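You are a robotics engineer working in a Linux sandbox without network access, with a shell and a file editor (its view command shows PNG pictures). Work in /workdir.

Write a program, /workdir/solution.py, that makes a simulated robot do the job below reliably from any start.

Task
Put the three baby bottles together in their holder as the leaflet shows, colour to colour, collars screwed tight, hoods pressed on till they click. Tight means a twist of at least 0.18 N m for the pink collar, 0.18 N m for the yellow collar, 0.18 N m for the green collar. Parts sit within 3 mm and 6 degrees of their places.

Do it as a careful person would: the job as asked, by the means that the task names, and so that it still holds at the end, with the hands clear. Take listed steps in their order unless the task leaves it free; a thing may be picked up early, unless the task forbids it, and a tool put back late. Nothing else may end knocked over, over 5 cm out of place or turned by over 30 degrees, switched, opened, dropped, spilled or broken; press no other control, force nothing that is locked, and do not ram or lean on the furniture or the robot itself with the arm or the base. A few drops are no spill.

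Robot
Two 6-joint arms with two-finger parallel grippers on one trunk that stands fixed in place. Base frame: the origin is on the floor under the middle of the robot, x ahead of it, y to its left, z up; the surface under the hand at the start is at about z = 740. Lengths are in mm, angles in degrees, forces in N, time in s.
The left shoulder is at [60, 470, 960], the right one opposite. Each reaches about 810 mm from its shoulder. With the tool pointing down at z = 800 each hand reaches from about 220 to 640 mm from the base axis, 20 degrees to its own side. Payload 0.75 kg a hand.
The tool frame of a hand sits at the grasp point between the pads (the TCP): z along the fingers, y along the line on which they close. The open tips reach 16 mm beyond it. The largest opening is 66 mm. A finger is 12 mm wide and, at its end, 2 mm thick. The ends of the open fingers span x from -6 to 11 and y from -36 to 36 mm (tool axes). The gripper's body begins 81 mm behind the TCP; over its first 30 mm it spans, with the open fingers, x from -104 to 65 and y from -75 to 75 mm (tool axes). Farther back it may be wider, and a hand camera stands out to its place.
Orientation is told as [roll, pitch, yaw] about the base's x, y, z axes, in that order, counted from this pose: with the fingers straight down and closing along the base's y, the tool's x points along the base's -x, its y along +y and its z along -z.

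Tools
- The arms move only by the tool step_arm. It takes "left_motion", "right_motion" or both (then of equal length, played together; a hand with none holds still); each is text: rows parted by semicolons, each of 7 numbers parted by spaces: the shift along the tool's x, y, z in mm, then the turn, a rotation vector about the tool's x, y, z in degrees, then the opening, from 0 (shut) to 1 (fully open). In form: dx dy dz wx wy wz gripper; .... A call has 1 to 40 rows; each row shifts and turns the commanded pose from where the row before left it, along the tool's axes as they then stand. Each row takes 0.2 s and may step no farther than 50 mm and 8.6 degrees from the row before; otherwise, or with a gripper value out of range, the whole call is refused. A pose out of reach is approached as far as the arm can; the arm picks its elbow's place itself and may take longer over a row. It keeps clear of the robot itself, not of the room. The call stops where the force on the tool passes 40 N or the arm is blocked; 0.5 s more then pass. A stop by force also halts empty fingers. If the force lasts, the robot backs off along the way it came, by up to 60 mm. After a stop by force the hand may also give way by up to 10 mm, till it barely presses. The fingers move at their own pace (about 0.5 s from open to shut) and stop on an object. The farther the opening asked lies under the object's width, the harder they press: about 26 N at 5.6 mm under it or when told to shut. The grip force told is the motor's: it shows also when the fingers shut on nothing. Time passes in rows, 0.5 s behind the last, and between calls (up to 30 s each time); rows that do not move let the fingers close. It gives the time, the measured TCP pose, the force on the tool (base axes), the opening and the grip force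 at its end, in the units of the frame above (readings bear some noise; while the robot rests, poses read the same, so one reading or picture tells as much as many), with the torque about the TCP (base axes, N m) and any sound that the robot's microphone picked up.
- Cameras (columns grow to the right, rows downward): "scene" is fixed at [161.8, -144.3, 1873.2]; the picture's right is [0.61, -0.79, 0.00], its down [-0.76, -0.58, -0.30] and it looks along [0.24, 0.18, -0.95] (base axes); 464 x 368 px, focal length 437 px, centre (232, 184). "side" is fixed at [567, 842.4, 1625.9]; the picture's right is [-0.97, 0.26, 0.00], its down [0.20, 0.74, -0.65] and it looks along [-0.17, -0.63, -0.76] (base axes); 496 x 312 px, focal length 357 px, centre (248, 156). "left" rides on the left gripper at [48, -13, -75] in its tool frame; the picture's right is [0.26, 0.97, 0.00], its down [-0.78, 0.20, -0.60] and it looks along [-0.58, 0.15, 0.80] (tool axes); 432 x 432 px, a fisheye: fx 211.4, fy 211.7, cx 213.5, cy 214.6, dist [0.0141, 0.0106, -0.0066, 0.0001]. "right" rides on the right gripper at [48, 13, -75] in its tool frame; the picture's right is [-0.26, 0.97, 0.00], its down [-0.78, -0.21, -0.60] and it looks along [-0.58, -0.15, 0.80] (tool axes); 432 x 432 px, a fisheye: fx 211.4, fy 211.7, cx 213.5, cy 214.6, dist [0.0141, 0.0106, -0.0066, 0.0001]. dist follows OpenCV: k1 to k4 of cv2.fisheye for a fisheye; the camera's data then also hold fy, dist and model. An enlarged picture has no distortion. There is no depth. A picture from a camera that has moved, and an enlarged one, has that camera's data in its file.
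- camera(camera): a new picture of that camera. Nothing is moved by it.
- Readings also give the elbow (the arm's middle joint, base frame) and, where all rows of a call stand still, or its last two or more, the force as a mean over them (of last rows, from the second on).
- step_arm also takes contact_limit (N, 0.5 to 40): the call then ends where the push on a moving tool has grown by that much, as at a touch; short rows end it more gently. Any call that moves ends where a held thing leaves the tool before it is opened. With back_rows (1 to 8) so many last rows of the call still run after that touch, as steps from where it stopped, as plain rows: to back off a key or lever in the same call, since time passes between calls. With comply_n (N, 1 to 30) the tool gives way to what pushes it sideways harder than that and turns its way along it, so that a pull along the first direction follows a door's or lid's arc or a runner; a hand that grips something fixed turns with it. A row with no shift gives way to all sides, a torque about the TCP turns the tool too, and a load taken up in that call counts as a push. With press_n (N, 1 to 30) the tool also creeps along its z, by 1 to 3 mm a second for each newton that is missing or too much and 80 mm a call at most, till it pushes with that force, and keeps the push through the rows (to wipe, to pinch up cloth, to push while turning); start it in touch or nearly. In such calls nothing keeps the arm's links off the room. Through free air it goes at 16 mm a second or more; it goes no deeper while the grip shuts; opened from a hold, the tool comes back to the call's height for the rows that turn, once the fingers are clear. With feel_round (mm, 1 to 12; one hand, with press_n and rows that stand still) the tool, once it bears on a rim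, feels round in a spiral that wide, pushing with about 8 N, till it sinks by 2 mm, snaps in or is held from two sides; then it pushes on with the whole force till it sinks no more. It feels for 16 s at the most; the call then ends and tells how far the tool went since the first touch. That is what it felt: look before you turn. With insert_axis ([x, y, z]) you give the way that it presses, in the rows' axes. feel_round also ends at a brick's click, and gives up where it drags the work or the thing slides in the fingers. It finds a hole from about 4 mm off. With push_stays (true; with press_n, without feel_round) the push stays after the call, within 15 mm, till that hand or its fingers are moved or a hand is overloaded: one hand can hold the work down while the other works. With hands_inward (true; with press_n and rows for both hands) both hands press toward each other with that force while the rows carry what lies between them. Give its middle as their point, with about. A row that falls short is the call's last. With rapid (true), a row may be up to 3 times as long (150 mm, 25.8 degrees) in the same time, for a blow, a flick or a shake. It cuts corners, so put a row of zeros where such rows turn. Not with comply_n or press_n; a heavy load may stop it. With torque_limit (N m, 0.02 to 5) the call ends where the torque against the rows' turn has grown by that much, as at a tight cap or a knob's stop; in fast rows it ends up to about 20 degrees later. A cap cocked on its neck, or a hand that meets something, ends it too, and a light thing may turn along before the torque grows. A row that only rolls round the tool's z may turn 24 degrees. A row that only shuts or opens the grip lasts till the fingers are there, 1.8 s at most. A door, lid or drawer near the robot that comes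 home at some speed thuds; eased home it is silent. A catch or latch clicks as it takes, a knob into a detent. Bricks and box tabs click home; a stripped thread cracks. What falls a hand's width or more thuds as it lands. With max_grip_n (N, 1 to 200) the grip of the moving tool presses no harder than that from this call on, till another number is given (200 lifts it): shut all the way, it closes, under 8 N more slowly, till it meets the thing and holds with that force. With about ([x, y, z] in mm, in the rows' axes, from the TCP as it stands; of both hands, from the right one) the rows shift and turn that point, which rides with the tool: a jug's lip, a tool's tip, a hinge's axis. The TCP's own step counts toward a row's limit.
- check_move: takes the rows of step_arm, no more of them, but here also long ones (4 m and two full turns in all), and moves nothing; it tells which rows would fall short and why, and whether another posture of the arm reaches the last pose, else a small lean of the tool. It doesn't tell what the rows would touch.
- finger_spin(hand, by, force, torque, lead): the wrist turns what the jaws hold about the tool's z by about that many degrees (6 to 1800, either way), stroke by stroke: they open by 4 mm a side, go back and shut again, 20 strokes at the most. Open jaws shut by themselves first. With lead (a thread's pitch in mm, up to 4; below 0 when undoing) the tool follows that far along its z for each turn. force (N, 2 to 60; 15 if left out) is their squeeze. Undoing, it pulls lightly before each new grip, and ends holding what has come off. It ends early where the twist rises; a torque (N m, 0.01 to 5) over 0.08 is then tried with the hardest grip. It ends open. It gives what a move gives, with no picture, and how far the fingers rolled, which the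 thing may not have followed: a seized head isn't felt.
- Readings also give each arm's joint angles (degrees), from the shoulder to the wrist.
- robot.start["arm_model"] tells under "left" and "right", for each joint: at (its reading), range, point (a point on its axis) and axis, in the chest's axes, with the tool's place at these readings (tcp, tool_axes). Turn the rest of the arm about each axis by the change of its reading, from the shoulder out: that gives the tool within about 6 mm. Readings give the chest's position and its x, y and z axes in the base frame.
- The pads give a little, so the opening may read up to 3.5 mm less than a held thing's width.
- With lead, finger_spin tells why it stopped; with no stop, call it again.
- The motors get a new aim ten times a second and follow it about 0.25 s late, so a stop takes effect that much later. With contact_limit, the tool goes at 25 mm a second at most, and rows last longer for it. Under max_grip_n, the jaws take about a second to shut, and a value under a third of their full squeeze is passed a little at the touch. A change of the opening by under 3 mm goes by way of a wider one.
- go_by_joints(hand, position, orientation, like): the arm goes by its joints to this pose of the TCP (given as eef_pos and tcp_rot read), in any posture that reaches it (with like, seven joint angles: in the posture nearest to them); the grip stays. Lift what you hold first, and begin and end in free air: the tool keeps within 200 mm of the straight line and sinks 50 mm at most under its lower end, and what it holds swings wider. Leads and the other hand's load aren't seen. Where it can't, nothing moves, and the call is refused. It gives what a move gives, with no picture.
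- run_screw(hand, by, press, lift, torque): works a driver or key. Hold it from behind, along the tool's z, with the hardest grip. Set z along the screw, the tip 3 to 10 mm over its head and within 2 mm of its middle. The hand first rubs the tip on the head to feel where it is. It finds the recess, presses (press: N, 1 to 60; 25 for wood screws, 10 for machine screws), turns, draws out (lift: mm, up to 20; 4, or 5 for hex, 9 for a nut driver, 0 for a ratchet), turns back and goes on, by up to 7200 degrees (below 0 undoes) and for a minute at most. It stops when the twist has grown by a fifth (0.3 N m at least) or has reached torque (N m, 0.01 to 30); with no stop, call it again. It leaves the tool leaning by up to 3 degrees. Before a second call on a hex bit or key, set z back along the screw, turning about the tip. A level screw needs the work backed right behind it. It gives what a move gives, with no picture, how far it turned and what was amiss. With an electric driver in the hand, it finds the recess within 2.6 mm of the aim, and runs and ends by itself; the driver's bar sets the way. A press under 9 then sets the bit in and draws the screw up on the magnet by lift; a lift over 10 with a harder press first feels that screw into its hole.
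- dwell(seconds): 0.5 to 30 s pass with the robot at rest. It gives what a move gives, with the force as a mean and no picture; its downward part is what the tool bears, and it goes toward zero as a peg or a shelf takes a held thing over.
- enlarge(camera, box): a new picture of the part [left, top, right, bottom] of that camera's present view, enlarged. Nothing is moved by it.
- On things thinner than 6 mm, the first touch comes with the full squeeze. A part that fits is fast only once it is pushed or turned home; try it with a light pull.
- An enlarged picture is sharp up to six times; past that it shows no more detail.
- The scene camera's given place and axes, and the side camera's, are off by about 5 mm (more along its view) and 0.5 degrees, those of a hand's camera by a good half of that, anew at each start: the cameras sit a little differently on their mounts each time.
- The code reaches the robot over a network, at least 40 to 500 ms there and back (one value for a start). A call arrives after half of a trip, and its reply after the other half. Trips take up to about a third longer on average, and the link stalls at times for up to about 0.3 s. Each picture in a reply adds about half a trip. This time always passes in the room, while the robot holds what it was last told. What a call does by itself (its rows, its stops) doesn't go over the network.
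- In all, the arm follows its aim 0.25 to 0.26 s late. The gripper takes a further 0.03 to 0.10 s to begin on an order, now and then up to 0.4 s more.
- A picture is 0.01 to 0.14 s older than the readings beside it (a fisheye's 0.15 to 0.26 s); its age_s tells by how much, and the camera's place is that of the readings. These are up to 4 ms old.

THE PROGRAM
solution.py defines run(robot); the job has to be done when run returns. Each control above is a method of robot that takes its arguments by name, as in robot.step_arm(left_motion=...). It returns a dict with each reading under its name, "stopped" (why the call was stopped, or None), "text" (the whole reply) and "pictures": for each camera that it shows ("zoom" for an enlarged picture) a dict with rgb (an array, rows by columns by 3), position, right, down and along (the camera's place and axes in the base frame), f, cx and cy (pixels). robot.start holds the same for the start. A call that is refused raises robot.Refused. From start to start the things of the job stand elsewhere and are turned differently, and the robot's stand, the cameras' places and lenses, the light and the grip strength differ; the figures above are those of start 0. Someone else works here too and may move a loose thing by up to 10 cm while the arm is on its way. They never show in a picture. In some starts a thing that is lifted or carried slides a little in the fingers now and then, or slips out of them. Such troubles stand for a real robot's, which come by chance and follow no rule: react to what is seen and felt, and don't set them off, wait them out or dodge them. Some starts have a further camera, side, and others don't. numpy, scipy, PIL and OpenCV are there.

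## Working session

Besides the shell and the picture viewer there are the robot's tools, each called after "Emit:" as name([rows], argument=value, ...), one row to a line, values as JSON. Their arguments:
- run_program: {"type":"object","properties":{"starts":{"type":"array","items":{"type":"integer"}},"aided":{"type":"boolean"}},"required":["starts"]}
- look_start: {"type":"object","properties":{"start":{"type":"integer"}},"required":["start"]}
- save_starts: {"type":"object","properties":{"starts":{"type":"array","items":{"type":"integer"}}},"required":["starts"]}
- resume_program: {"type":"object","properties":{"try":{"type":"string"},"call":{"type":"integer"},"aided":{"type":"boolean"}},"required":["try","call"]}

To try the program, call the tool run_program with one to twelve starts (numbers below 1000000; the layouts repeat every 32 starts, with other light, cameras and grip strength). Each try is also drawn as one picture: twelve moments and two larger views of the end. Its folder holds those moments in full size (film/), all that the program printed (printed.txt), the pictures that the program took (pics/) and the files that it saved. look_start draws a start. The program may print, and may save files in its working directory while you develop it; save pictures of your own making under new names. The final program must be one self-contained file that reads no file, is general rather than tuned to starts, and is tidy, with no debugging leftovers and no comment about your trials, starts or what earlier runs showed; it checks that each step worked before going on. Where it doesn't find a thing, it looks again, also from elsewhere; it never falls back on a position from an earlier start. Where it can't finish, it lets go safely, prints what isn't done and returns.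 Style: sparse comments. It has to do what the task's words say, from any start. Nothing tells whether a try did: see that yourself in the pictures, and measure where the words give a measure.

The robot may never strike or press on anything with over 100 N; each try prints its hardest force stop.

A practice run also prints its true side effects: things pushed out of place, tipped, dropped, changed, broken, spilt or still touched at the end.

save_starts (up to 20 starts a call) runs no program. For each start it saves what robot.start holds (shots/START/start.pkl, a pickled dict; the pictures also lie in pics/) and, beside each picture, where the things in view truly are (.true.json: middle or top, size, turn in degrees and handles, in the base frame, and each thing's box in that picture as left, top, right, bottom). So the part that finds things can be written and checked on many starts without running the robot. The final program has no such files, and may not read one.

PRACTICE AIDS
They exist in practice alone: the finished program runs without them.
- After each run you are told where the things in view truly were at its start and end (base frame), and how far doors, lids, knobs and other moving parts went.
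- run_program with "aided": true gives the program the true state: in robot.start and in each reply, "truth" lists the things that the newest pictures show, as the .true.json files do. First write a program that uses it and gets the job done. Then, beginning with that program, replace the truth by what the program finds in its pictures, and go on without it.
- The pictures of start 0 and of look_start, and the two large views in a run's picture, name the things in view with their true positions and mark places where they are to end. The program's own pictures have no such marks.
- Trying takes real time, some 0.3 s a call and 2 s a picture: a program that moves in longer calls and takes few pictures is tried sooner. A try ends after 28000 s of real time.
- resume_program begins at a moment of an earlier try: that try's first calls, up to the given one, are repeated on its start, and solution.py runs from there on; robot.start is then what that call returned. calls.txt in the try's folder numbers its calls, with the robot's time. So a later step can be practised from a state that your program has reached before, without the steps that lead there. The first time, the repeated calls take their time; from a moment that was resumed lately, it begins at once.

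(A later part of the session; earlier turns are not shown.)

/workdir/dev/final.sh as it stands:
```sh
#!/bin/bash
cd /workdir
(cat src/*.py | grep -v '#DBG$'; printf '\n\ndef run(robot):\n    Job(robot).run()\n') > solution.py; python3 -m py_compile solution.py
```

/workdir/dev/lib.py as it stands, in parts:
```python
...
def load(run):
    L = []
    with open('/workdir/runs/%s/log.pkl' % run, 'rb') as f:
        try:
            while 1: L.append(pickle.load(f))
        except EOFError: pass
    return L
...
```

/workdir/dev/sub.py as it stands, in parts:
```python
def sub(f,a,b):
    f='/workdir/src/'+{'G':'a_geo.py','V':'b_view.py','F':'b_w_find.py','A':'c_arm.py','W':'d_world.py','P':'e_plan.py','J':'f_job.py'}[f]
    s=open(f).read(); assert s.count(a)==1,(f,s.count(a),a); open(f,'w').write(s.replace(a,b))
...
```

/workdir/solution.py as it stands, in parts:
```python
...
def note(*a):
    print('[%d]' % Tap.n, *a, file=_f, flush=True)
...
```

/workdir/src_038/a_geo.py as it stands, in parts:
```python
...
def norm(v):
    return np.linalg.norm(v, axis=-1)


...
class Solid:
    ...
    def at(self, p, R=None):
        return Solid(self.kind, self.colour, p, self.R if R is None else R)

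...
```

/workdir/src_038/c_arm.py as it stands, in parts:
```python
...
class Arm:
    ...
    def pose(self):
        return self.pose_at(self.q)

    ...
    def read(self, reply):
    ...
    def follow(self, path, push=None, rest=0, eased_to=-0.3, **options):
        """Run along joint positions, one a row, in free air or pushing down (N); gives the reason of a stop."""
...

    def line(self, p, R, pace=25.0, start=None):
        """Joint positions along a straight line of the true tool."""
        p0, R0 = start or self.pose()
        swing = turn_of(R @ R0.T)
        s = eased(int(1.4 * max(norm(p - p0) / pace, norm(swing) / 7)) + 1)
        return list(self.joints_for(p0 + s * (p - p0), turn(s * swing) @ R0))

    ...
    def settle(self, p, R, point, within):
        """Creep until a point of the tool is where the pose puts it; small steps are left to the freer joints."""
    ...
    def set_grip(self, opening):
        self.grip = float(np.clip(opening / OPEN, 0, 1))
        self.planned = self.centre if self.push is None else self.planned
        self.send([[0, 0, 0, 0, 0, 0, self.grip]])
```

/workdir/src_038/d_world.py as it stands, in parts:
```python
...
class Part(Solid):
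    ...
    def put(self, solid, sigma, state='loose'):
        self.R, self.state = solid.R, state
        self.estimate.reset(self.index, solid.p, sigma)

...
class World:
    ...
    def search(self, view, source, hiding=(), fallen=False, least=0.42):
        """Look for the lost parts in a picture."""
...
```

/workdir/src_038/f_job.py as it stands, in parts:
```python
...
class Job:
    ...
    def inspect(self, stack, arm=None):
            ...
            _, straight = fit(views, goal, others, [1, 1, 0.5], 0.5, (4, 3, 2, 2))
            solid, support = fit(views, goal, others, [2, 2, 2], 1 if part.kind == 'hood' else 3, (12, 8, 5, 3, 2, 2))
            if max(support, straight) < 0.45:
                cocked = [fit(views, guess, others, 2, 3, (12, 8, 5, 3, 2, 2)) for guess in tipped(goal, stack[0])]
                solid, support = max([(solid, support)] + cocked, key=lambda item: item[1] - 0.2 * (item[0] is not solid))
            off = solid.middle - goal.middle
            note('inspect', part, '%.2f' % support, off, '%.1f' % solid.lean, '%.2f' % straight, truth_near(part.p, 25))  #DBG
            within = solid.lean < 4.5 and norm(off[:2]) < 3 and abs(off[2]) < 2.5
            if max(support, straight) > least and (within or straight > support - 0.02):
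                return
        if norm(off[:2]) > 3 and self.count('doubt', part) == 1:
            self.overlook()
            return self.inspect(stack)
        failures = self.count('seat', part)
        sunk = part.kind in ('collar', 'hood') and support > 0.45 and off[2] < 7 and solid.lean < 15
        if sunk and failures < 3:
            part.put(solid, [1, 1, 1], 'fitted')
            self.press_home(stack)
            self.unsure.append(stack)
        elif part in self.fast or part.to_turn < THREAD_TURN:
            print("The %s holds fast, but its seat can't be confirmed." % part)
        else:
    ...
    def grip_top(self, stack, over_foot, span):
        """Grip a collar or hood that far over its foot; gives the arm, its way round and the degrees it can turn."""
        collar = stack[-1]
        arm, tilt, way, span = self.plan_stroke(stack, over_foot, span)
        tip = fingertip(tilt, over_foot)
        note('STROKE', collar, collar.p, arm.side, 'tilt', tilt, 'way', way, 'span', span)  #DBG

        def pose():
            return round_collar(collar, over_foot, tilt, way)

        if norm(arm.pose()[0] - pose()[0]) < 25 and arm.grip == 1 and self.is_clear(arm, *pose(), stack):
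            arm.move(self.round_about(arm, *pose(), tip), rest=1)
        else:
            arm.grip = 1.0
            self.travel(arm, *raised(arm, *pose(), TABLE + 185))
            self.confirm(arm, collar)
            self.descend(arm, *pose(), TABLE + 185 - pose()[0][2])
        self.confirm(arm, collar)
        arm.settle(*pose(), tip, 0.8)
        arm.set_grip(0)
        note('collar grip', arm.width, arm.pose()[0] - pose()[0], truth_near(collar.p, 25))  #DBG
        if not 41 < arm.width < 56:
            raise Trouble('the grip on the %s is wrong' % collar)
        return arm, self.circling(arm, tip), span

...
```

```bash
cd /workdir; cat dev/lib.py | head -30; cat > /tmp/rise.py <<'E'
exec(open('/workdir/dev/lib.py').read())
import re,glob
rows=[]
for d in sorted(glob.glob('runs/03[4-8]_start*')):
    run=d.split('/')[1]
    try: L=load(run)
    except Exception as e: continue
    tilt=None
    for l in open(d+'/trace.txt'):
        m=re.search(r'STROKE .* (left|right) tilt (\d+) way (\S+) span (\d+)',l)
        if m: side,tilt=m[1],int(m[2])
        m=re.match(r'\[(\d+)\] +collar grip (\S+)',l)
        if m and tilt is not None and float(m[2])<50:
            i=int(m[1])
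            # find the close call
            j=i
            while not (L[j][0]=='step_arm' and L[j][1].get(side+'_motion','').endswith('0.000') and ';' not in L[j][1].get(side+'_motion','')): j-=1
            z=lambda k: L[k][2][side+'_eef_pos'][2]
            q=lambda k: L[k][2][side+'_joint angles'][1]
            k=j-1
            while L[k][0]!='step_arm': k-=1
            k2=k-1
            while L[k2][0]!='step_arm': k2-=1
            rows.append((tilt,z(j)-z(k),z(k)-z(k2),q(j)-q(k),q(k)-q(k2),float(m[2]),run,i))
import numpy as np
for t in (0,6,12,18,24,30,36):
    r=np.array([x[:6] for x in rows if x[0]==t])
    if len(r): print(t,len(r),'rise mean %.1f sd %.1f max %.1f'%(r[:,1].mean(),r[:,1].std(),r[:,1].max()),'corr with last dz %.2f'%np.corrcoef(r[:,1],r[:,2])[0,1])
for x in rows:
    if x[0]>=30: print('%d rise %.1f lastdz %.1f dq %.1f lastdq %.1f w %.1f %s %d'%x)
E
python3 /tmp/rise.py
```

```text
import sys, pickle, os
os.chdir('/tmp')
SRC = '/workdir/' + os.environ.get('SRC', 'src') + '/'
src = ''.join(open(SRC + f).read() for f in sorted(os.listdir(SRC)) if f.endswith('.py'))
exec(src + open('/workdir/dev/dbg.py').read())
os.chdir('/workdir')
def load(run):
    L = []
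    with open('/workdir/runs/%s/log.pkl' % run, 'rb') as f:
        try:
            while 1: L.append(pickle.load(f))
        except EOFError: pass
    return L
class Fake:
    def __init__(self, start): self.start = start
def first_mosaic(L):
    whole=[r['pictures']['scene'] for n,k,r in L if n=='camera' and k['camera']=='scene'][0]
    return View(stitch(whole,[r['pictures']['zoom'] for n,k,r in L if n=='enlarge'][:9]))
0 21 rise mean 0.2 sd 1.1 max 3.0 corr with last dz 0.64
6 6 rise mean -0.2 sd 0.8 max 0.9 corr with last dz 0.86
12 10 rise mean 0.3 sd 1.2 max 2.8 corr with last dz 0.15
18 11 rise mean 0.6 sd 1.1 max 2.2 corr with last dz 0.43
24 4 rise mean 0.1 sd 0.2 max 0.4 corr with last dz -0.29
30 4 rise mean 1.2 sd 5.3 max 10.0 corr with last dz 0.76
36 11 rise mean 1.3 sd 2.4 max 7.4 corr with last dz 0.13
30 rise 10.0 lastdz 3.1 dq -1.2 lastdq -0.7 w 0.0 037_start242 620
30 rise -1.1 lastdz -13.5 dq 0.3 lastdq 0.6 w 45.6 037_start242 629
30 rise -4.0 lastdz -8.1 dq 0.0 lastdq -0.3 w 0.0 037_start274 846
30 rise 0.0 lastdz -1.1 dq 0.0 lastdq 0.1 w 44.8 038_start232 299
36 rise 2.7 lastdz 7.2 dq -0.1 lastdq -0.2 w 44.4 038_start246 515
36 rise -0.2 lastdz 10.1 dq -0.3 lastdq -1.2 w 44.2 038_start274 668
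36 rise 1.1 lastdz 4.2 dq 0.0 lastdq -0.8 w 44.2 038_start278 419
36 rise -0.3 lastdz -10.3 dq 0.0 lastdq 0.3 w 44.8 038_start278 429
36 rise 1.0 lastdz 1.7 dq -0.8 lastdq -0.3 w 44.0 038_start306 684
36 rise 7.4 lastdz -2.0 dq -0.7 lastdq 0.1 w 0.0 038_start306 695
36 rise 3.2 lastdz 2.9 dq -0.1 lastdq -0.3 w 44.0 038_start306 707
36 rise -0.7 lastdz -1.8 dq 0.1 lastdq -0.1 w 45.1 038_start306 724
36 rise -1.4 lastdz -2.8 dq 0.4 lastdq 0.1 w 45.1 038_start306 735
36 rise 1.6 lastdz 4.1 dq -0.3 lastdq -0.1 w 43.6 038_start306 750
36 rise -0.1 lastdz -1.5 dq 0.1 lastdq 0.3 w 45.0 038_start338 690
```

```bash
cd /workdir; python3 - <<'E'
exec(open('dev/sub.py').read())
sub('J',"""            if max(support, straight) > least and (within or straight > support - 0.02):
                return
""","""            if max(support, straight) > least and (within or straight > support - 0.02):
                seen = goal.at(solid.p) if within else goal
                if norm(seen.p - part.p) > 4 or part.lean > 2:
                    part.put(seen, [1.5, 1.5, 1], 'fitted')
                return
""")
sub('J',"""        arm.settle(*pose(), tip, 0.8)
        arm.set_grip(0)
""","""        arm.settle(*pose(), tip, 0.8)
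        if tilt > 20:
            arm.poise()
        arm.set_grip(0)
""")
sub('A',"""    def line(self, p, R, pace=25.0, start=None):
""","""    def poise(self):
        \"\"\"Leave a far-reaching arm so much downward slack that it doesn't creep up while the fingers close.\"\"\"
        self.follow([self.centre], np.zeros(1), eased_to=0.3)

    def line(self, p, R, pace=25.0, start=None):
""")
E
grep -n "def at" -A4 src/a_geo.py; export OMP_NUM_THREADS=1 OPENBLAS_NUM_THREADS=1; (timeout 400 python3 dev/fake.py 5 > /tmp/f5.txt 2>&1 &) ; timeout 400 python3 dev/fake.py 7 > /tmp/f7.txt 2>&1; sleep 20; tail -5 /tmp/f5.txt /tmp/f7.txt | cut -c1-250
```

```text
170:    def at(self, p, R=None):
171-        return Solid(self.kind, self.colour, p, self.R if R is None else R)
172-
173-    @property
174-    def lean(self):tail: option used in invalid context -- 5
```

```bash
cd /workdir; for f in /tmp/f5.txt /tmp/f7.txt; do tail -n 5 $f | cut -c1-250; echo ---; done; pgrep -f fake.py
```

```text
All three bottles are assembled.
5 18 [6, 6, 6] calls 404 pics 120 sim 1078s cpu 68s {'limit': (array([-37.,  65.,  18., -16.,  89.,  63.]), ['work', 'step', 'screw', 'unhand'])} bL6 bL18 bL0 vL0 vL12 vL41 tL6 tL0 tR18 ^ tL18 cL18 (L24:120) (L24:120) (L24:120) (L24:120) (L18:55) (L1
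---
All three bottles are assembled.
7 18 [6, 6, 6] calls 427 pics 122 sim 1111s cpu 70s {'limit': (array([49., 64., 22., -0., 58.,  1.]), ['deliver', 'put', 'settle', 'move'])} bL12 bL12 bL12 vL12 vL12 vL24 tR0 ^ tL12 tL18 tR24 ^ tL18 cL12 (L18:150) (L18:150) (L18:150) (L12:85) (L18:70
---
```

```bash
cd /workdir; sh dev/final.sh; cp -r src src_039; cp solution.py src_039/final.txt; grep -c "DBG\|note(\|truth" solution.py; wc -l solution.py; awk 'length>125' solution.py | wc -l; python3 -m pyflakes solution.py 2>&1 | head; tail -5 solution.py
```

```text
0
2029 solution.py
0
python3.13: No module named pyflakes
        print('Not done: %s.' % ', '.join(missing) if missing else 'All three bottles are assembled.')


def run(robot):
    Job(robot).run()
```

Emit:
run_program(starts=[352,357,358,359,360,362,364,365,369,370,374,381])

```text
start 352: the program ran to its end; ended at 1087 s after 502 calls; force stops 0; side effects: none; picture: runs/039_start352/film.png
truly, at the start (base frame, mm): bottle holder middle [290.0, 150.0, 759.0], turned -86.0 degrees; pink-banded feeding bottle middle [544.0, 248.0, 792.0], turned 57.0 degrees; vent tube middle [719.0, 346.0, 774.0], turned 12.0 degrees; teat middle [557.0, -60.0, 759.0], turned 161.0 degrees; yellow-banded feeding bottle middle [354.0, 559.0, 792.0], turned -54.0 degrees; vent tube middle [431.0, 179.0, 774.0], turned 90.0 degrees; teat middle [495.0, 117.0, 759.0], turned 63.0 degrees; green-banded feeding bottle middle [494.0, 21.0, 792.0], turned -52.0 degrees; vent tube middle [325.0, 345.0, 774.0], turned 135.0 degrees; teat middle [607.0, -209.0, 759.0], turned -33.0 degrees; pink collar middle [404.0, -145.0, 752.0], turned -14.0 degrees; pink hood middle [387.0, -267.0, 764.0], turned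 19.0 degrees; yellow collar middle [399.0, -17.0, 752.0], turned -175.0 degrees; yellow hood middle [706.0, -258.0, 764.0], turned -162.0 degrees; green collar middle [289.0, -302.0, 752.0], turned -8.0 degrees; green hood middle [593.0, 152.0, 764.0], turned -95.0 degrees
truly, at the end (base frame, mm): bottle holder middle [290.0, 149.0, 759.0], turned -86.0 degrees; pink-banded feeding bottle middle [284.0, 237.0, 804.0], turned -2.0 degrees; vent tube middle [296.0, 61.0, 834.0], turned -25.0 degrees; teat middle [289.0, 150.0, 883.0], turned 154.0 degrees; yellow-banded feeding bottle middle [290.0, 150.0, 804.0], turned -156.0 degrees; vent tube middle [289.0, 150.0, 834.0], turned 23.0 degrees; teat middle [284.0, 237.0, 883.0], turned 38.0 degrees; green-banded feeding bottle middle [296.0, 61.0, 804.0], turned -79.0 degrees; vent tube middle [284.0, 237.0, 834.0], turned 102.0 degrees; teat middle [296.0, 61.0, 883.0], turned 0.0 degrees; pink hood middle [284.0, 237.0, 887.0], turned 128.0 degrees; yellow collar middle [290.0, 150.0, 857.0], turned -33.0 degrees; yellow hood middle [290.0, 150.0, 887.0], turned -115.0 degrees; green collar middle [296.0, 61.0, 857.0], turned 118.0 degrees; green hood middle [296.0, 61.0, 887.0], turned -119.0 degrees
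Planning anew: the pink collar has moved.
Planning anew: the pink collar has moved.
All three bottles are assembled.

start 357: the program ran to its end; ended at 1292 s after 552 calls; force stops 0; side effects: none; picture: runs/039_start357/film.png
truly, at the start (base frame, mm): bottle holder middle [498.0, 133.0, 759.0], turned -73.0 degrees; pink-banded feeding bottle middle [316.0, 330.0, 792.0], turned -97.0 degrees; vent tube middle [283.0, 421.0, 774.0], turned -98.0 degrees; teat middle [363.0, 166.0, 759.0], turned -27.0 degrees; yellow-banded feeding bottle middle [376.0, 464.0, 792.0], turned -24.0 degrees; vent tube middle [440.0, 486.0, 753.0], turned 128.0 degrees; teat middle [568.0, -116.0, 759.0], turned 33.0 degrees; green-banded feeding bottle middle [325.0, 252.0, 792.0], turned 5.0 degrees; vent tube middle [461.0, 557.0, 774.0], turned 76.0 degrees; teat middle [284.0, -9.0, 759.0], turned -129.0 degrees; pink collar middle [299.0, -128.0, 752.0], turned -63.0 degrees; pink hood middle [343.0, -356.0, 764.0], turned -127.0 degrees; yellow collar middle [475.0, -122.0, 752.0], turned -80.0 degrees; yellow hood middle [530.0, -329.0, 764.0], turned 27.0 degrees; green collar middle [301.0, 70.0, 752.0], turned 113.0 degrees; green hood middle [380.0, -110.0, 764.0], turned 94.0 degrees
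truly, at the end (base frame, mm): bottle holder middle [497.0, 134.0, 759.0], turned -73.0 degrees; pink-banded feeding bottle middle [471.0, 218.0, 804.0], turned -105.0 degrees; vent tube middle [471.0, 218.0, 834.0], turned -131.0 degrees; yellow-banded feeding bottle middle [497.0, 134.0, 804.0], turned -58.0 degrees; vent tube middle [523.0, 50.0, 834.0], turned 53.0 degrees; teat middle [524.0, 50.0, 883.0], turned 69.0 degrees; green-banded feeding bottle middle [523.0, 49.0, 804.0], turned 0.0 degrees; vent tube middle [497.0, 133.0, 834.0], turned 30.0 degrees; teat middle [471.0, 218.0, 883.0], turned -102.0 degrees; pink collar middle [471.0, 218.0, 857.0], turned 150.0 degrees; pink hood middle [471.0, 218.0, 887.0], turned -52.0 degrees; yellow collar middle [497.0, 134.0, 857.0], turned 142.0 degrees; yellow hood middle [497.0, 134.0, 887.0], turned 110.0 degrees; green collar middle [523.0, 49.0, 857.0], turned -66.0 degrees; green hood middle [523.0, 49.0, 887.0], turned 108.0 degrees
All three bottles are assembled.

start 358: the program ran to its end; ended at 1173 s after 564 calls; force stops 0; side effects: none; picture: runs/039_start358/film.png
truly, at the start (base frame, mm): bottle holder middle [474.0, 164.0, 759.0], turned 97.0 degrees; pink-banded feeding bottle middle [662.0, 351.0, 792.0], turned -81.0 degrees; vent tube middle [655.0, 211.0, 774.0], turned -46.0 degrees; teat middle [584.0, -172.0, 759.0], turned -109.0 degrees; yellow-banded feeding bottle middle [491.0, 587.0, 792.0], turned -158.0 degrees; vent tube middle [436.0, 436.0, 774.0], turned 6.0 degrees; teat middle [334.0, 43.0, 759.0], turned -81.0 degrees; green-banded feeding bottle middle [333.0, 301.0, 792.0], turned -172.0 degrees; vent tube middle [326.0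, 405.0, 774.0], turned -126.0 degrees; teat middle [401.0, -150.0, 759.0], turned 165.0 degrees; pink collar middle [447.0, -324.0, 752.0], turned -66.0 degrees; pink hood middle [625.0, -46.0, 764.0], turned 39.0 degrees; yellow collar middle [351.0, -236.0, 752.0], turned -29.0 degrees; yellow hood middle [530.0, -71.0, 764.0], turned 92.0 degrees; green collar middle [637.0, 52.0, 752.0], turned 86.0 degrees; green hood middle [327.0, 181.0, 764.0], turned 5.0 degrees
truly, at the end (base frame, mm): bottle holder middle [474.0, 164.0, 759.0], turned 97.0 degrees; pink-banded feeding bottle middle [485.0, 77.0, 804.0], turned -131.0 degrees; vent tube middle [486.0, 77.0, 834.0], turned -100.0 degrees; teat middle [486.0, 77.0, 883.0], turned -80.0 degrees; yellow-banded feeding bottle middle [474.0, 165.0, 804.0], turned 131.0 degrees; vent tube middle [474.0, 164.0, 834.0], turned -44.0 degrees; teat middle [462.0, 252.0, 883.0], turned -81.0 degrees; green-banded feeding bottle middle [462.0, 252.0, 804.0], turned 166.0 degrees; vent tube middle [462.0, 252.0, 834.0], turned -173.0 degrees; teat middle [474.0, 165.0, 883.0], turned 174.0 degrees; pink collar middle [485.0, 77.0, 857.0], turned 157.0 degrees; pink hood middle [485.0, 77.0, 887.0], turned 50.0 degrees; yellow collar middle [474.0, 165.0, 857.0], turned -180.0 degrees; yellow hood middle [474.0, 165.0, 887.0], turned 156.0 degrees; green collar middle [462.0, 252.0, 857.0], turned -171.0 degrees; green hood middle [462.0, 252.0, 887.0], turned 24.0 degrees
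Trying again: the pink collar has turned in the fingers.
All three bottles are assembled.

start 359: the program ran to its end; ended at 1283 s after 618 calls; force stops 0; side effects: none; picture: runs/039_start359/film.png
truly, at the start (base frame, mm): bottle holder middle [569.0, 149.0, 759.0], turned -118.0 degrees; pink-banded feeding bottle middle [453.0, 441.0, 792.0], turned -11.0 degrees; vent tube middle [306.0, 459.0, 774.0], turned -125.0 degrees; teat middle [434.0, -180.0, 759.0], turned -155.0 degrees; yellow-banded feeding bottle middle [367.0, 561.0, 792.0], turned -35.0 degrees; vent tube middle [424.0, 356.0, 774.0], turned 127.0 degrees; teat middle [621.0, -162.0, 759.0], turned 2.0 degrees; green-banded feeding bottle middle [340.0, 299.0, 792.0], turned -159.0 degrees; vent tube middle [680.0, 384.0, 774.0], turned -102.0 degrees; teat middle [361.0, -52.0, 759.0], turned 11.0 degrees; pink collar middle [433.0, -353.0, 752.0], turned 157.0 degrees; pink hood middle [301.0, -275.0, 764.0], turned 100.0 degrees; yellow collar middle [346.0, 201.0, 752.0], turned 138.0 degrees; yellow hood middle [645.0, -271.0, 764.0], turned 152.0 degrees; green collar middle [476.0, -74.0, 752.0], turned 42.0 degrees; green hood middle [581.0, -61.0, 764.0], turned -162.0 degrees
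truly, at the end (base frame, mm): bottle holder middle [568.0, 150.0, 759.0], turned -118.0 degrees; pink-banded feeding bottle middle [609.0, 228.0, 804.0], turned -35.0 degrees; vent tube middle [567.0, 149.0, 834.0], turned 64.0 degrees; teat middle [609.0, 228.0, 883.0], turned -86.0 degrees; yellow-banded feeding bottle middle [567.0, 149.0, 804.0], turned -95.0 degrees; vent tube middle [609.0, 228.0, 834.0], turned 114.0 degrees; teat middle [527.0, 72.0, 883.0], turned 50.0 degrees; green-banded feeding bottle middle [527.0, 72.0, 804.0], turned -166.0 degrees; vent tube middle [527.0, 72.0, 834.0], turned -137.0 degrees; teat middle [567.0, 149.0, 883.0], turned 23.0 degrees; pink collar middle [609.0, 228.0, 857.0], turned 41.0 degrees; pink hood middle [609.0, 228.0, 887.0], turned 160.0 degrees; yellow collar middle [567.0, 149.0, 857.0], turned -51.0 degrees; yellow hood middle [567.0, 149.0, 887.0], turned -101.0 degrees; green collar middle [527.0, 72.0, 857.0], turned -105.0 degrees; green hood middle [527.0, 72.0, 887.0], turned -150.0 degrees
All three bottles are assembled.

start 360: the program ran to its end; ended at 2012 s after 645 calls; force stops 0; side effects: none; picture: runs/039_start360/film.png
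truly, at the start (base frame, mm): bottle holder middle [503.0, 88.0, 759.0], turned -88.0 degrees; pink-banded feeding bottle middle [328.0, 406.0, 792.0], turned -90.0 degrees; vent tube middle [407.0, 400.0, 774.0], turned -81.0 degrees; teat middle [635.0, -170.0, 759.0], turned -99.0 degrees; yellow-banded feeding bottle middle [459.0, 543.0, 792.0], turned 31.0 degrees; vent tube middle [390.0, 183.0, 774.0], turned -69.0 degrees; teat middle [370.0, -10.0, 759.0], turned 71.0 degrees; green-banded feeding bottle middle [385.0, 264.0, 792.0], turned 84.0 degrees; vent tube middle [295.0, 299.0, 774.0], turned 112.0 degrees; teat middle [361.0, -120.0, 759.0], turned -136.0 degrees; pink collar middle [600.0, -256.0, 752.0], turned 32.0 degrees; pink hood middle [369.0, -199.0, 764.0], turned 22.0 degrees; yellow collar middle [489.0, -220.0, 752.0], turned 2.0 degrees; yellow hood middle [446.0, -314.0, 764.0], turned -47.0 degrees; green collar middle [377.0, 102.0, 752.0], turned 77.0 degrees; green hood middle [492.0, -100.0, 764.0], turned 2.0 degrees
truly, at the end (base frame, mm): bottle holder middle [513.0, 92.0, 759.0], turned -84.0 degrees; pink-banded feeding bottle middle [504.0, 180.0, 804.0], turned -97.0 degrees; vent tube middle [504.0, 180.0, 834.0], turned -113.0 degrees; teat middle [522.0, 5.0, 883.0], turned -98.0 degrees; yellow-banded feeding bottle middle [513.0, 91.0, 804.0], turned -15.0 degrees; vent tube middle [522.0, 5.0, 834.0], turned -93.0 degrees; teat middle [514.0, 92.0, 883.0], turned 87.0 degrees; green-banded feeding bottle middle [522.0, 5.0, 804.0], turned 55.0 degrees; vent tube middle [514.0, 92.0, 834.0], turned 115.0 degrees; teat middle [504.0, 180.0, 883.0], turned -84.0 degrees; pink collar middle [600.0, -256.0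, 752.0], turned 32.0 degrees; pink hood middle [369.0, -199.0, 764.0], turned 22.0 degrees; yellow collar middle [489.0, -220.0, 752.0], turned 2.0 degrees; yellow hood middle [446.0, -314.0, 764.0], turned -47.0 degrees; green collar middle [522.0, 5.0, 861.0], turned -149.0 degrees; green hood middle [492.0, -100.0, 764.0], turned 2.0 degrees
Trying again: the green collar isn't where it was.
The green collar holds fast, but its seat can't be confirmed.
Trying again: the green collar isn't where it was.
The green collar holds fast, but its seat can't be confirmed.
Trying again: the green collar isn't where it was.
The green collar holds fast, but its seat can't be confirmed.
Trying again: the green collar isn't where it was.
The green collar holds fast, but its seat can't be confirmed.
Trying again: the green collar isn't where it was.
The green collar holds fast, but its seat can't be confirmed.
Trying again: the green collar isn't where it was.
The green collar holds fast, but its seat can't be confirmed.
Trying again: the green collar isn't where it was.
The green collar holds fast, but its seat can't be confirmed.
Trying again: the green collar isn't where it was.
The green collar holds fast, but its seat can't be confirmed.
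Trying again: the green collar isn't where it was.
The green collar holds fast, but its seat can't be confirmed.
Trying again: the green collar isn't where it was.
The green collar holds fast, but its seat can't be confirmed.
Trying again: the green collar isn't where it was.
The green collar holds fast, but its seat can't be confirmed.
Trying again: the green collar isn't where it was.
The green collar holds fast, but its seat can't be confirmed.
Trying again: the green collar isn't where it was.
The green collar holds fast, but its seat can't be confirmed.
Trying again: the green collar isn't where it was.
The green collar holds fast, but its seat can't be confirmed.
Trying again: the green collar isn't where it was.
The green collar holds fast, but its seat can't be confirmed.
Trying again: the green collar isn't where it was.
The green collar holds fast, but its seat can't be confirmed.
Trying again: the green collar isn't where it was.
The green collar holds fast, but its seat can't be confirmed.
Trying again: the green collar isn't where it was.
The green collar holds fast, but its seat can't be confirmed.
Trying again: the green collar isn't where it was.
The green collar holds fast, but its seat can't be confirmed.
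Trying again: the green collar isn't where it was.
Not done: fitting the pink collar, fitting the pink hood, fitting the yellow collar, fitting the yellow hood, tightening the green collar, fitting the green hood.

start 362: the program ran to its end; ended at 1347 s after 807 calls; force stops 5, the hardest at 40 N; side effects: none; picture: runs/039_start362/film.png
truly, at the start (base frame, mm): bottle holder middle [506.0, 210.0, 759.0], turned -94.0 degrees; pink-banded feeding bottle middle [445.0, 632.0, 792.0], turned 53.0 degrees; vent tube middle [648.0, 292.0, 774.0], turned 2.0 degrees; teat middle [627.0, 161.0, 759.0], turned -80.0 degrees; yellow-banded feeding bottle middle [658.0, 503.0, 792.0], turned 141.0 degrees; vent tube middle [316.0, 472.0, 774.0], turned 178.0 degrees; teat middle [441.0, -176.0, 759.0], turned 155.0 degrees; green-banded feeding bottle middle [457.0, 455.0, 792.0], turned 67.0 degrees; vent tube middle [560.0, 516.0, 785.0], turned -92.0 degrees; teat middle [391.0, 126.0, 759.0], turned 26.0 degrees; pink collar middle [534.0, -153.0, 752.0], turned 15.0 degrees; pink hood middle [638.0, -84.0, 764.0], turned 27.0 degrees; yellow collar middle [366.0, 209.0, 752.0], turned -141.0 degrees; yellow hood middle [317.0, -124.0, 764.0], turned -100.0 degrees; green collar middle [623.0, 61.0, 752.0], turned -166.0 degrees; green hood middle [398.0, -16.0, 764.0], turned 153.0 degrees
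truly, at the end (base frame, mm): bottle holder middle [506.0, 210.0, 759.0], turned -94.0 degrees; pink-banded feeding bottle middle [445.0, 632.0, 792.0], turned 53.0 degrees; vent tube middle [648.0, 292.0, 774.0], turned 2.0 degrees; teat middle [627.0, 161.0, 759.0], turned -80.0 degrees; yellow-banded feeding bottle middle [658.0, 503.0, 792.0], turned 140.0 degrees; vent tube middle [316.0, 472.0, 774.0], turned 178.0 degrees; teat middle [441.0, -176.0, 759.0], turned 155.0 degrees; green-banded feeding bottle middle [457.0, 455.0, 792.0], turned 67.0 degrees; vent tube middle [560.0, 516.0, 785.0], turned -92.0 degrees; teat middle [391.0, 126.0, 759.0], turned 26.0 degrees; pink collar middle [534.0, -153.0, 752.0], turned 15.0 degrees; pink hood middle [638.0, -84.0, 764.0], turned 27.0 degrees; yellow collar middle [366.0, 209.0, 752.0], turned -141.0 degrees; yellow hood middle [317.0, -124.0, 764.0], turned -100.0 degrees; green collar middle [623.0, 61.0, 752.0], turned -166.0 degrees; green hood middle [398.0, -16.0, 764.0], turned 153.0 degrees
rm was blocked; the commanded pose is now the measured one.
Trying again: the left arm was stopped: stopped in row 33 (left hand): the arm was blocked; the commanded pose is now the measured one.
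Planning anew: the bottle needs a closer look.
Trying again: the left arm was stopped: stopped in row 40 (left hand): the arm was blocked; the commanded pose is now the measured one.
Planning anew: the bottle needs a closer look.
Trying again: the bottle isn't where it was.
Trying again: the right arm was stopped: stopped in row 35 (right hand): the force on the tool passed its limit at 40 N (the readings are from after the stop); the commanded pose is now the measured one.
Trying again: the right arm was stopped: stopped in row 35 (right hand): the force on the tool passed its limit at 40 N (the readings are from after the stop); the commanded pose is now the measured one.
Trying again: the right arm was stopped: stopped in row 4 (right hand): the force on the tool passed its limit at 40 N (the readings are from after the stop); the commanded pose is now the measured one.
Trying again: the left hand is blocked.
Trying again: the left arm was stopped: stopped in row 13 (left hand): the arm was blocked; the commanded pose is now the measured one.
Trying again: the bottle isn't where it was.
Trying again: the right arm was stopped: stopped in row 35 (right hand): the force on the tool passed its limit at 40 N (the readings are from after the stop); the commanded pose is now the measured one.
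Trying again: the bottle isn't where it was.
Trying again: the bottle isn't where it was.
Trying again: the left arm was stopped: stopped in row 40 (left hand): the arm was blocked; the commanded pose is now the measured one.
Trying again: the bottle isn't where it was.
Trying again: the left arm was stopped: stopped in row 28 (left hand): the arm was blocked; the commanded pose is now the measured one.
Trying again: the right arm was stopped: stopped in row 36 (right hand): the force on the tool passed its limit at 40 N (the readings are from after the stop); the commanded pose is now the measured one.
Not done: fitting the pink bottle, fitting the pink vent, fitting the pink teat, fitting the pink collar, fitting the pink hood, fitting the yellow bottle, fitting the yellow vent, fitting the yellow teat, fitting the yellow collar, fitting the yellow hood, fitting the green bottle, fitting the green vent, fitting the green teat, fitting the green collar, fitting the green hood.

start 364: the program ran to its end; ended at 1261 s after 559 calls; force stops 0; side effects: none; picture: runs/039_start364/film.png
truly, at the start (base frame, mm): bottle holder middle [563.0, 222.0, 759.0], turned -86.0 degrees; pink-banded feeding bottle middle [514.0, 678.0, 792.0], turned -102.0 degrees; vent tube middle [331.0, 552.0, 774.0], turned 9.0 degrees; teat middle [397.0, -186.0, 759.0], turned -10.0 degrees; yellow-banded feeding bottle middle [445.0, 587.0, 792.0], turned -102.0 degrees; vent tube middle [358.0, 376.0, 774.0], turned -159.0 degrees; teat middle [383.0, 263.0, 759.0], turned -54.0 degrees; green-banded feeding bottle middle [447.0, 397.0, 792.0], turned 67.0 degrees; vent tube middle [370.0, 443.0, 774.0], turned -10.0 degrees; teat middle [292.0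, -92.0, 759.0], turned -77.0 degrees; pink collar middle [530.0, -222.0, 752.0], turned 13.0 degrees; pink hood middle [404.0, -60.0, 764.0], turned -94.0 degrees; yellow collar middle [412.0, 25.0, 752.0], turned -133.0 degrees; yellow hood middle [567.0, -93.0, 764.0], turned -28.0 degrees; green collar middle [305.0, 8.0, 752.0], turned 67.0 degrees; green hood middle [535.0, 0.0, 764.0], turned 49.0 degrees
truly, at the end (base frame, mm): bottle holder middle [562.0, 223.0, 759.0], turned -86.0 degrees; pink-banded feeding bottle middle [558.0, 310.0, 804.0], turned -154.0 degrees; teat middle [568.0, 136.0, 883.0], turned 39.0 degrees; yellow-banded feeding bottle middle [563.0, 223.0, 804.0], turned -145.0 degrees; vent tube middle [567.0, 136.0, 834.0], turned -169.0 degrees; teat middle [557.0, 310.0, 883.0], turned -58.0 degrees; green-banded feeding bottle middle [568.0, 135.0, 804.0], turned 57.0 degrees; vent tube middle [558.0, 310.0, 834.0], turned -73.0 degrees; teat middle [563.0, 223.0, 883.0], turned -38.0 degrees; pink collar middle [558.0, 310.0, 857.0], turned -33.0 degrees; pink hood middle [558.0, 310.0, 887.0], turned -10.0 degrees; yellow collar middle [563.0, 223.0, 857.0], turned 68.0 degrees; yellow hood middle [563.0, 223.0, 887.0], turned -23.0 degrees; green collar middle [568.0, 135.0, 857.0], turned -106.0 degrees; green hood middle [568.0, 135.0, 887.0], turned 24.0 degrees
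Trying again: the left hand is blocked.
Trying again: the left hand is blocked.
Planning anew: the yellow hood has moved.
All three bottles are assembled.

start 365: the program ran to its end; ended at 1073 s after 545 calls; force stops 0; side effects: none; picture: runs/039_start365/film.png
truly, at the start (base frame, mm): bottle holder middle [422.0, 144.0, 759.0], turned -89.0 degrees; pink-banded feeding bottle middle [439.0, 481.0, 792.0], turned 109.0 degrees; vent tube middle [327.0, 462.0, 774.0], turned 156.0 degrees; teat middle [298.0, -105.0, 759.0], turned 50.0 degrees; yellow-banded feeding bottle middle [342.0, 369.0, 792.0], turned -145.0 degrees; vent tube middle [599.0, 448.0, 753.0], turned -80.0 degrees; teat middle [371.0, -42.0, 759.0], turned 86.0 degrees; green-banded feeding bottle middle [529.0, 212.0, 792.0], turned 79.0 degrees; vent tube middle [450.0, 381.0, 774.0], turned -69.0 degrees; teat middle [477.0, -67.0, 759.0], turned 109.0 degrees; pink collar middle [448.0, -266.0, 752.0], turned -108.0 degrees; pink hood middle [513.0, -174.0, 764.0], turned 159.0 degrees; yellow collar middle [300.0, 11.0, 752.0], turned -12.0 degrees; yellow hood middle [625.0, -320.0, 764.0], turned 23.0 degrees; green collar middle [407.0, -173.0, 752.0], turned 80.0 degrees; green hood middle [678.0, -180.0, 764.0], turned -77.0 degrees
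truly, at the end (base frame, mm): bottle holder middle [422.0, 144.0, 759.0], turned -89.0 degrees; pink-banded feeding bottle middle [421.0, 232.0, 804.0], turned 15.0 degrees; vent tube middle [423.0, 144.0, 834.0], turned 74.0 degrees; teat middle [423.0, 144.0, 883.0], turned 22.0 degrees; yellow-banded feeding bottle middle [423.0, 144.0, 804.0], turned 160.0 degrees; vent tube middle [424.0, 57.0, 834.0], turned -95.0 degrees; teat middle [422.0, 232.0, 883.0], turned 17.0 degrees; green-banded feeding bottle middle [423.0, 57.0, 804.0], turned 79.0 degrees; vent tube middle [422.0, 232.0, 834.0], turned -151.0 degrees; teat middle [424.0, 57.0, 883.0], turned 123.0 degrees; pink collar middle [421.0, 232.0, 857.0], turned 89.0 degrees; pink hood middle [421.0, 232.0, 887.0], turned -140.0 degrees; yellow collar middle [423.0, 144.0, 857.0], turned 141.0 degrees; yellow hood middle [423.0, 144.0, 887.0], turned 93.0 degrees; green collar middle [423.0, 57.0, 857.0], turned -69.0 degrees; green hood middle [423.0, 57.0, 887.0], turned -56.0 degrees
All three bottles are assembled.

start 369: the program ran to its end; ended at 1371 s after 556 calls; force stops 0; side effects: none; picture: runs/039_start369/film.png
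truly, at the start (base frame, mm): bottle holder middle [468.0, 120.0, 759.0], turned -162.0 degrees; pink-banded feeding bottle middle [497.0, 293.0, 792.0], turned -23.0 degrees; vent tube middle [346.0, 433.0, 774.0], turned -164.0 degrees; teat middle [324.0, -74.0, 759.0], turned 119.0 degrees; yellow-banded feeding bottle middle [374.0, 616.0, 792.0], turned 54.0 degrees; vent tube middle [491.0, 408.0, 780.0], turned 37.0 degrees; teat middle [553.0, -132.0, 759.0], turned -94.0 degrees; green-banded feeding bottle middle [308.0, 316.0, 792.0], turned -8.0 degrees; vent tube middle [589.0, 424.0, 774.0], turned 118.0 degrees; teat middle [480.0, -146.0, 759.0], turned 56.0 degrees; pink collar middle [393.0, -236.0, 752.0], turned 173.0 degrees; pink hood middle [684.0, -148.0, 764.0], turned -162.0 degrees; yellow collar middle [327.0, -351.0, 752.0], turned -171.0 degrees; yellow hood middle [502.0, -269.0, 764.0], turned -77.0 degrees; green collar middle [451.0, -28.0, 752.0], turned -47.0 degrees; green hood middle [530.0, -58.0, 764.0], turned -178.0 degrees
truly, at the end (base frame, mm): bottle holder middle [467.0, 121.0, 759.0], turned -161.0 degrees; pink-banded feeding bottle middle [550.0, 150.0, 804.0], turned -28.0 degrees; vent tube middle [466.0, 119.0, 834.0], turned 154.0 degrees; teat middle [549.0, 150.0, 883.0], turned 152.0 degrees; yellow-banded feeding bottle middle [466.0, 119.0, 804.0], turned -23.0 degrees; vent tube middle [549.0, 150.0, 834.0], turned -99.0 degrees; teat middle [385.0, 93.0, 883.0], turned -92.0 degrees; green-banded feeding bottle middle [385.0, 93.0, 804.0], turned -28.0 degrees; vent tube middle [384.0, 93.0, 834.0], turned 49.0 degrees; teat middle [466.0, 119.0, 883.0], turned 120.0 degrees; pink collar middle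 [550.0, 150.0, 857.0], turned 41.0 degrees; pink hood middle [550.0, 150.0, 887.0], turned 29.0 degrees; yellow collar middle [466.0, 119.0, 857.0], turned 77.0 degrees; yellow hood middle [466.0, 119.0, 887.0], turned 6.0 degrees; green collar middle [385.0, 93.0, 857.0], turned 95.0 degrees; green hood middle [385.0, 93.0, 887.0], turned -155.0 degrees
Planning anew: the vent needs a closer look.
All three bottles are assembled.

start 370: the program ran to its end; ended at 1739 s after 829 calls; force stops 0; side effects: none; picture: runs/039_start370/film.png
truly, at the start (base frame, mm): bottle holder middle [591.0, 138.0, 759.0], turned -83.0 degrees; pink-banded feeding bottle middle [441.0, 408.0, 792.0], turned 83.0 degrees; vent tube middle [311.0, 358.0, 774.0], turned -179.0 degrees; teat middle [436.0, 73.0, 759.0], turned 103.0 degrees; yellow-banded feeding bottle middle [457.0, 506.0, 792.0], turned 95.0 degrees; vent tube middle [483.0, 295.0, 774.0], turned -1.0 degrees; teat middle [526.0, -137.0, 759.0], turned 127.0 degrees; green-banded feeding bottle middle [660.0, 480.0, 792.0], turned 159.0 degrees; vent tube middle [348.0, 239.0, 774.0], turned -6.0 degrees; teat middle [536.0, -211.0, 759.0], turned 72.0 degrees; pink collar middle [626.0, -330.0, 752.0], turned 178.0 degrees; pink hood middle [338.0, 69.0, 764.0], turned -154.0 degrees; yellow collar middle [457.0, 164.0, 752.0], turned 118.0 degrees; yellow hood middle [414.0, -213.0, 764.0], turned 174.0 degrees; green collar middle [625.0, -179.0, 752.0], turned -75.0 degrees; green hood middle [387.0, -13.0, 764.0], turned 10.0 degrees
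truly, at the end (base frame, mm): bottle holder middle [590.0, 139.0, 759.0], turned -84.0 degrees; pink-banded feeding bottle middle [580.0, 227.0, 804.0], turned 67.0 degrees; vent tube middle [580.0, 227.0, 834.0], turned -171.0 degrees; teat middle [580.0, 227.0, 883.0], turned 123.0 degrees; yellow-banded feeding bottle middle [590.0, 139.0, 804.0], turned 41.0 degrees; vent tube middle [591.0, 139.0, 834.0], turned -30.0 degrees; teat middle [600.0, 50.0, 883.0], turned 173.0 degrees; green-banded feeding bottle middle [599.0, 51.0, 804.0], turned 133.0 degrees; vent tube middle [600.0, 50.0, 834.0], turned 106.0 degrees; teat middle [591.0, 139.0, 883.0], turned 142.0 degrees; pink collar middle [580.0, 227.0, 857.0], turned 142.0 degrees; pink hood middle [580.0, 227.0, 887.0], turned -119.0 degrees; yellow collar middle [590.0, 139.0, 857.0], turned -87.0 degrees; yellow hood middle [590.0, 139.0, 887.0], turned -139.0 degrees; green collar middle [599.0, 51.0, 857.0], turned 153.0 degrees; green hood middle [599.0, 51.0, 887.0], turned 45.0 degrees
Trying again: the bottle isn't where it was.
Trying again: the teat doesn't sit right.
All three bottles are assembled.

start 374: the program ran to its end; ended at 1238 s after 702 calls; force stops 0; side effects: none; picture: runs/039_start374/film.png
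truly, at the start (base frame, mm): bottle holder middle [569.0, 113.0, 759.0], turned -90.0 degrees; pink-banded feeding bottle middle [409.0, 591.0, 792.0], turned -7.0 degrees; vent tube middle [330.0, 326.0, 774.0], turned 107.0 degrees; teat middle [455.0, -222.0, 759.0], turned -76.0 degrees; yellow-banded feeding bottle middle [411.0, 329.0, 792.0], turned 64.0 degrees; vent tube middle [650.0, 338.0, 774.0], turned 14.0 degrees; teat middle [419.0, 127.0, 759.0], turned 46.0 degrees; green-banded feeding bottle middle [297.0, 111.0, 792.0], turned -94.0 degrees; vent tube middle [340.0, 215.0, 774.0], turned -149.0 degrees; teat middle [327.0, -216.0, 759.0], turned -1.0 degrees; pink collar middle [487.0, -302.0, 752.0], turned 91.0 degrees; pink hood middle [366.0, -1.0, 764.0], turned -44.0 degrees; yellow collar middle [434.0, -82.0, 752.0], turned 87.0 degrees; yellow hood middle [563.0, -103.0, 764.0], turned -134.0 degrees; green collar middle [319.0, -119.0, 752.0], turned -46.0 degrees; green hood middle [668.0, -218.0, 764.0], turned 17.0 degrees
truly, at the end (base frame, mm): bottle holder middle [568.0, 114.0, 759.0], turned -90.0 degrees; pink-banded feeding bottle middle [569.0, 201.0, 804.0], turned 66.0 degrees; vent tube middle [567.0, 114.0, 834.0], turned -172.0 degrees; teat middle [568.0, 26.0, 883.0], turned 46.0 degrees; yellow-banded feeding bottle middle [568.0, 114.0, 804.0], turned 40.0 degrees; vent tube middle [568.0, 26.0, 834.0], turned 54.0 degrees; teat middle [569.0, 201.0, 883.0], turned 58.0 degrees; green-banded feeding bottle middle [567.0, 26.0, 804.0], turned 20.0 degrees; vent tube middle [568.0, 201.0, 834.0], turned -124.0 degrees; teat middle [567.0, 113.0, 883.0], turned 26.0 degrees; pink collar middle [569.0,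 201.0, 857.0], turned 13.0 degrees; pink hood middle [569.0, 201.0, 887.0], turned -8.0 degrees; yellow collar middle [568.0, 114.0, 857.0], turned -65.0 degrees; yellow hood middle [568.0, 114.0, 887.0], turned -93.0 degrees; green collar middle [567.0, 26.0, 857.0], turned 145.0 degrees; green hood middle [567.0, 26.0, 887.0], turned 56.0 degrees
Trying again: the bottle slipped out of the fingers.
All three bottles are assembled.

start 381: the program ran to its end; ended at 1367 s after 664 calls; force stops 0; side effects: none; picture: runs/039_start381/film.png
truly, at the start (base frame, mm): bottle holder middle [520.0, 97.0, 759.0], turned -86.0 degrees; pink-banded feeding bottle middle [399.0, 198.0, 792.0], turned 116.0 degrees; vent tube middle [308.0, 429.0, 774.0], turned 112.0 degrees; teat middle [377.0, 108.0, 759.0], turned 26.0 degrees; yellow-banded feeding bottle middle [375.0, 345.0, 792.0], turned 44.0 degrees; vent tube middle [620.0, 48.0, 774.0], turned -68.0 degrees; teat middle [423.0, -70.0, 759.0], turned 177.0 degrees; green-banded feeding bottle middle [435.0, 457.0, 792.0], turned 150.0 degrees; vent tube middle [652.0, 382.0, 774.0], turned 61.0 degrees; teat middle [424.0, -388.0, 759.0], turned 129.0 degrees; pink collar middle [436.0, -269.0, 752.0], turned -18.0 degrees; pink hood middle [626.0, -220.0, 764.0], turned -52.0 degrees; yellow collar middle [551.0, -301.0, 752.0], turned -2.0 degrees; yellow hood middle [342.0, -86.0, 764.0], turned 102.0 degrees; green collar middle [337.0, 23.0, 752.0], turned 2.0 degrees; green hood middle [523.0, -97.0, 764.0], turned 88.0 degrees
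truly, at the end (base frame, mm): bottle holder middle [519.0, 97.0, 759.0], turned -86.0 degrees; pink-banded feeding bottle middle [512.0, 185.0, 804.0], turned 79.0 degrees; vent tube middle [525.0, 8.0, 834.0], turned -180.0 degrees; teat middle [512.0, 185.0, 883.0], turned -2.0 degrees; yellow-banded feeding bottle middle [518.0, 97.0, 804.0], turned 26.0 degrees; vent tube middle [513.0, 185.0, 834.0], turned -131.0 degrees; teat middle [518.0, 97.0, 883.0], turned -157.0 degrees; green-banded feeding bottle middle [525.0, 9.0, 804.0], turned 74.0 degrees; vent tube middle [518.0, 97.0, 834.0], turned 31.0 degrees; teat middle [525.0, 8.0, 883.0], turned 35.0 degrees; pink collar middle [512.0, 185.0, 857.0], turned 176.0 degrees; pink hood middle [512.0, 185.0, 887.0], turned 9.0 degrees; yellow collar middle [518.0, 97.0, 857.0], turned -125.0 degrees; yellow hood middle [518.0, 97.0, 887.0], turned 125.0 degrees; green collar middle [525.0, 9.0, 857.0], turned -141.0 degrees; green hood middle [525.0, 9.0, 887.0], turned 90.0 degrees
Trying again: the teat isn't where it was.
Trying again: the teat isn't where it was.
Planning anew: the yellow hood has moved.
All three bottles are assembled.
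```

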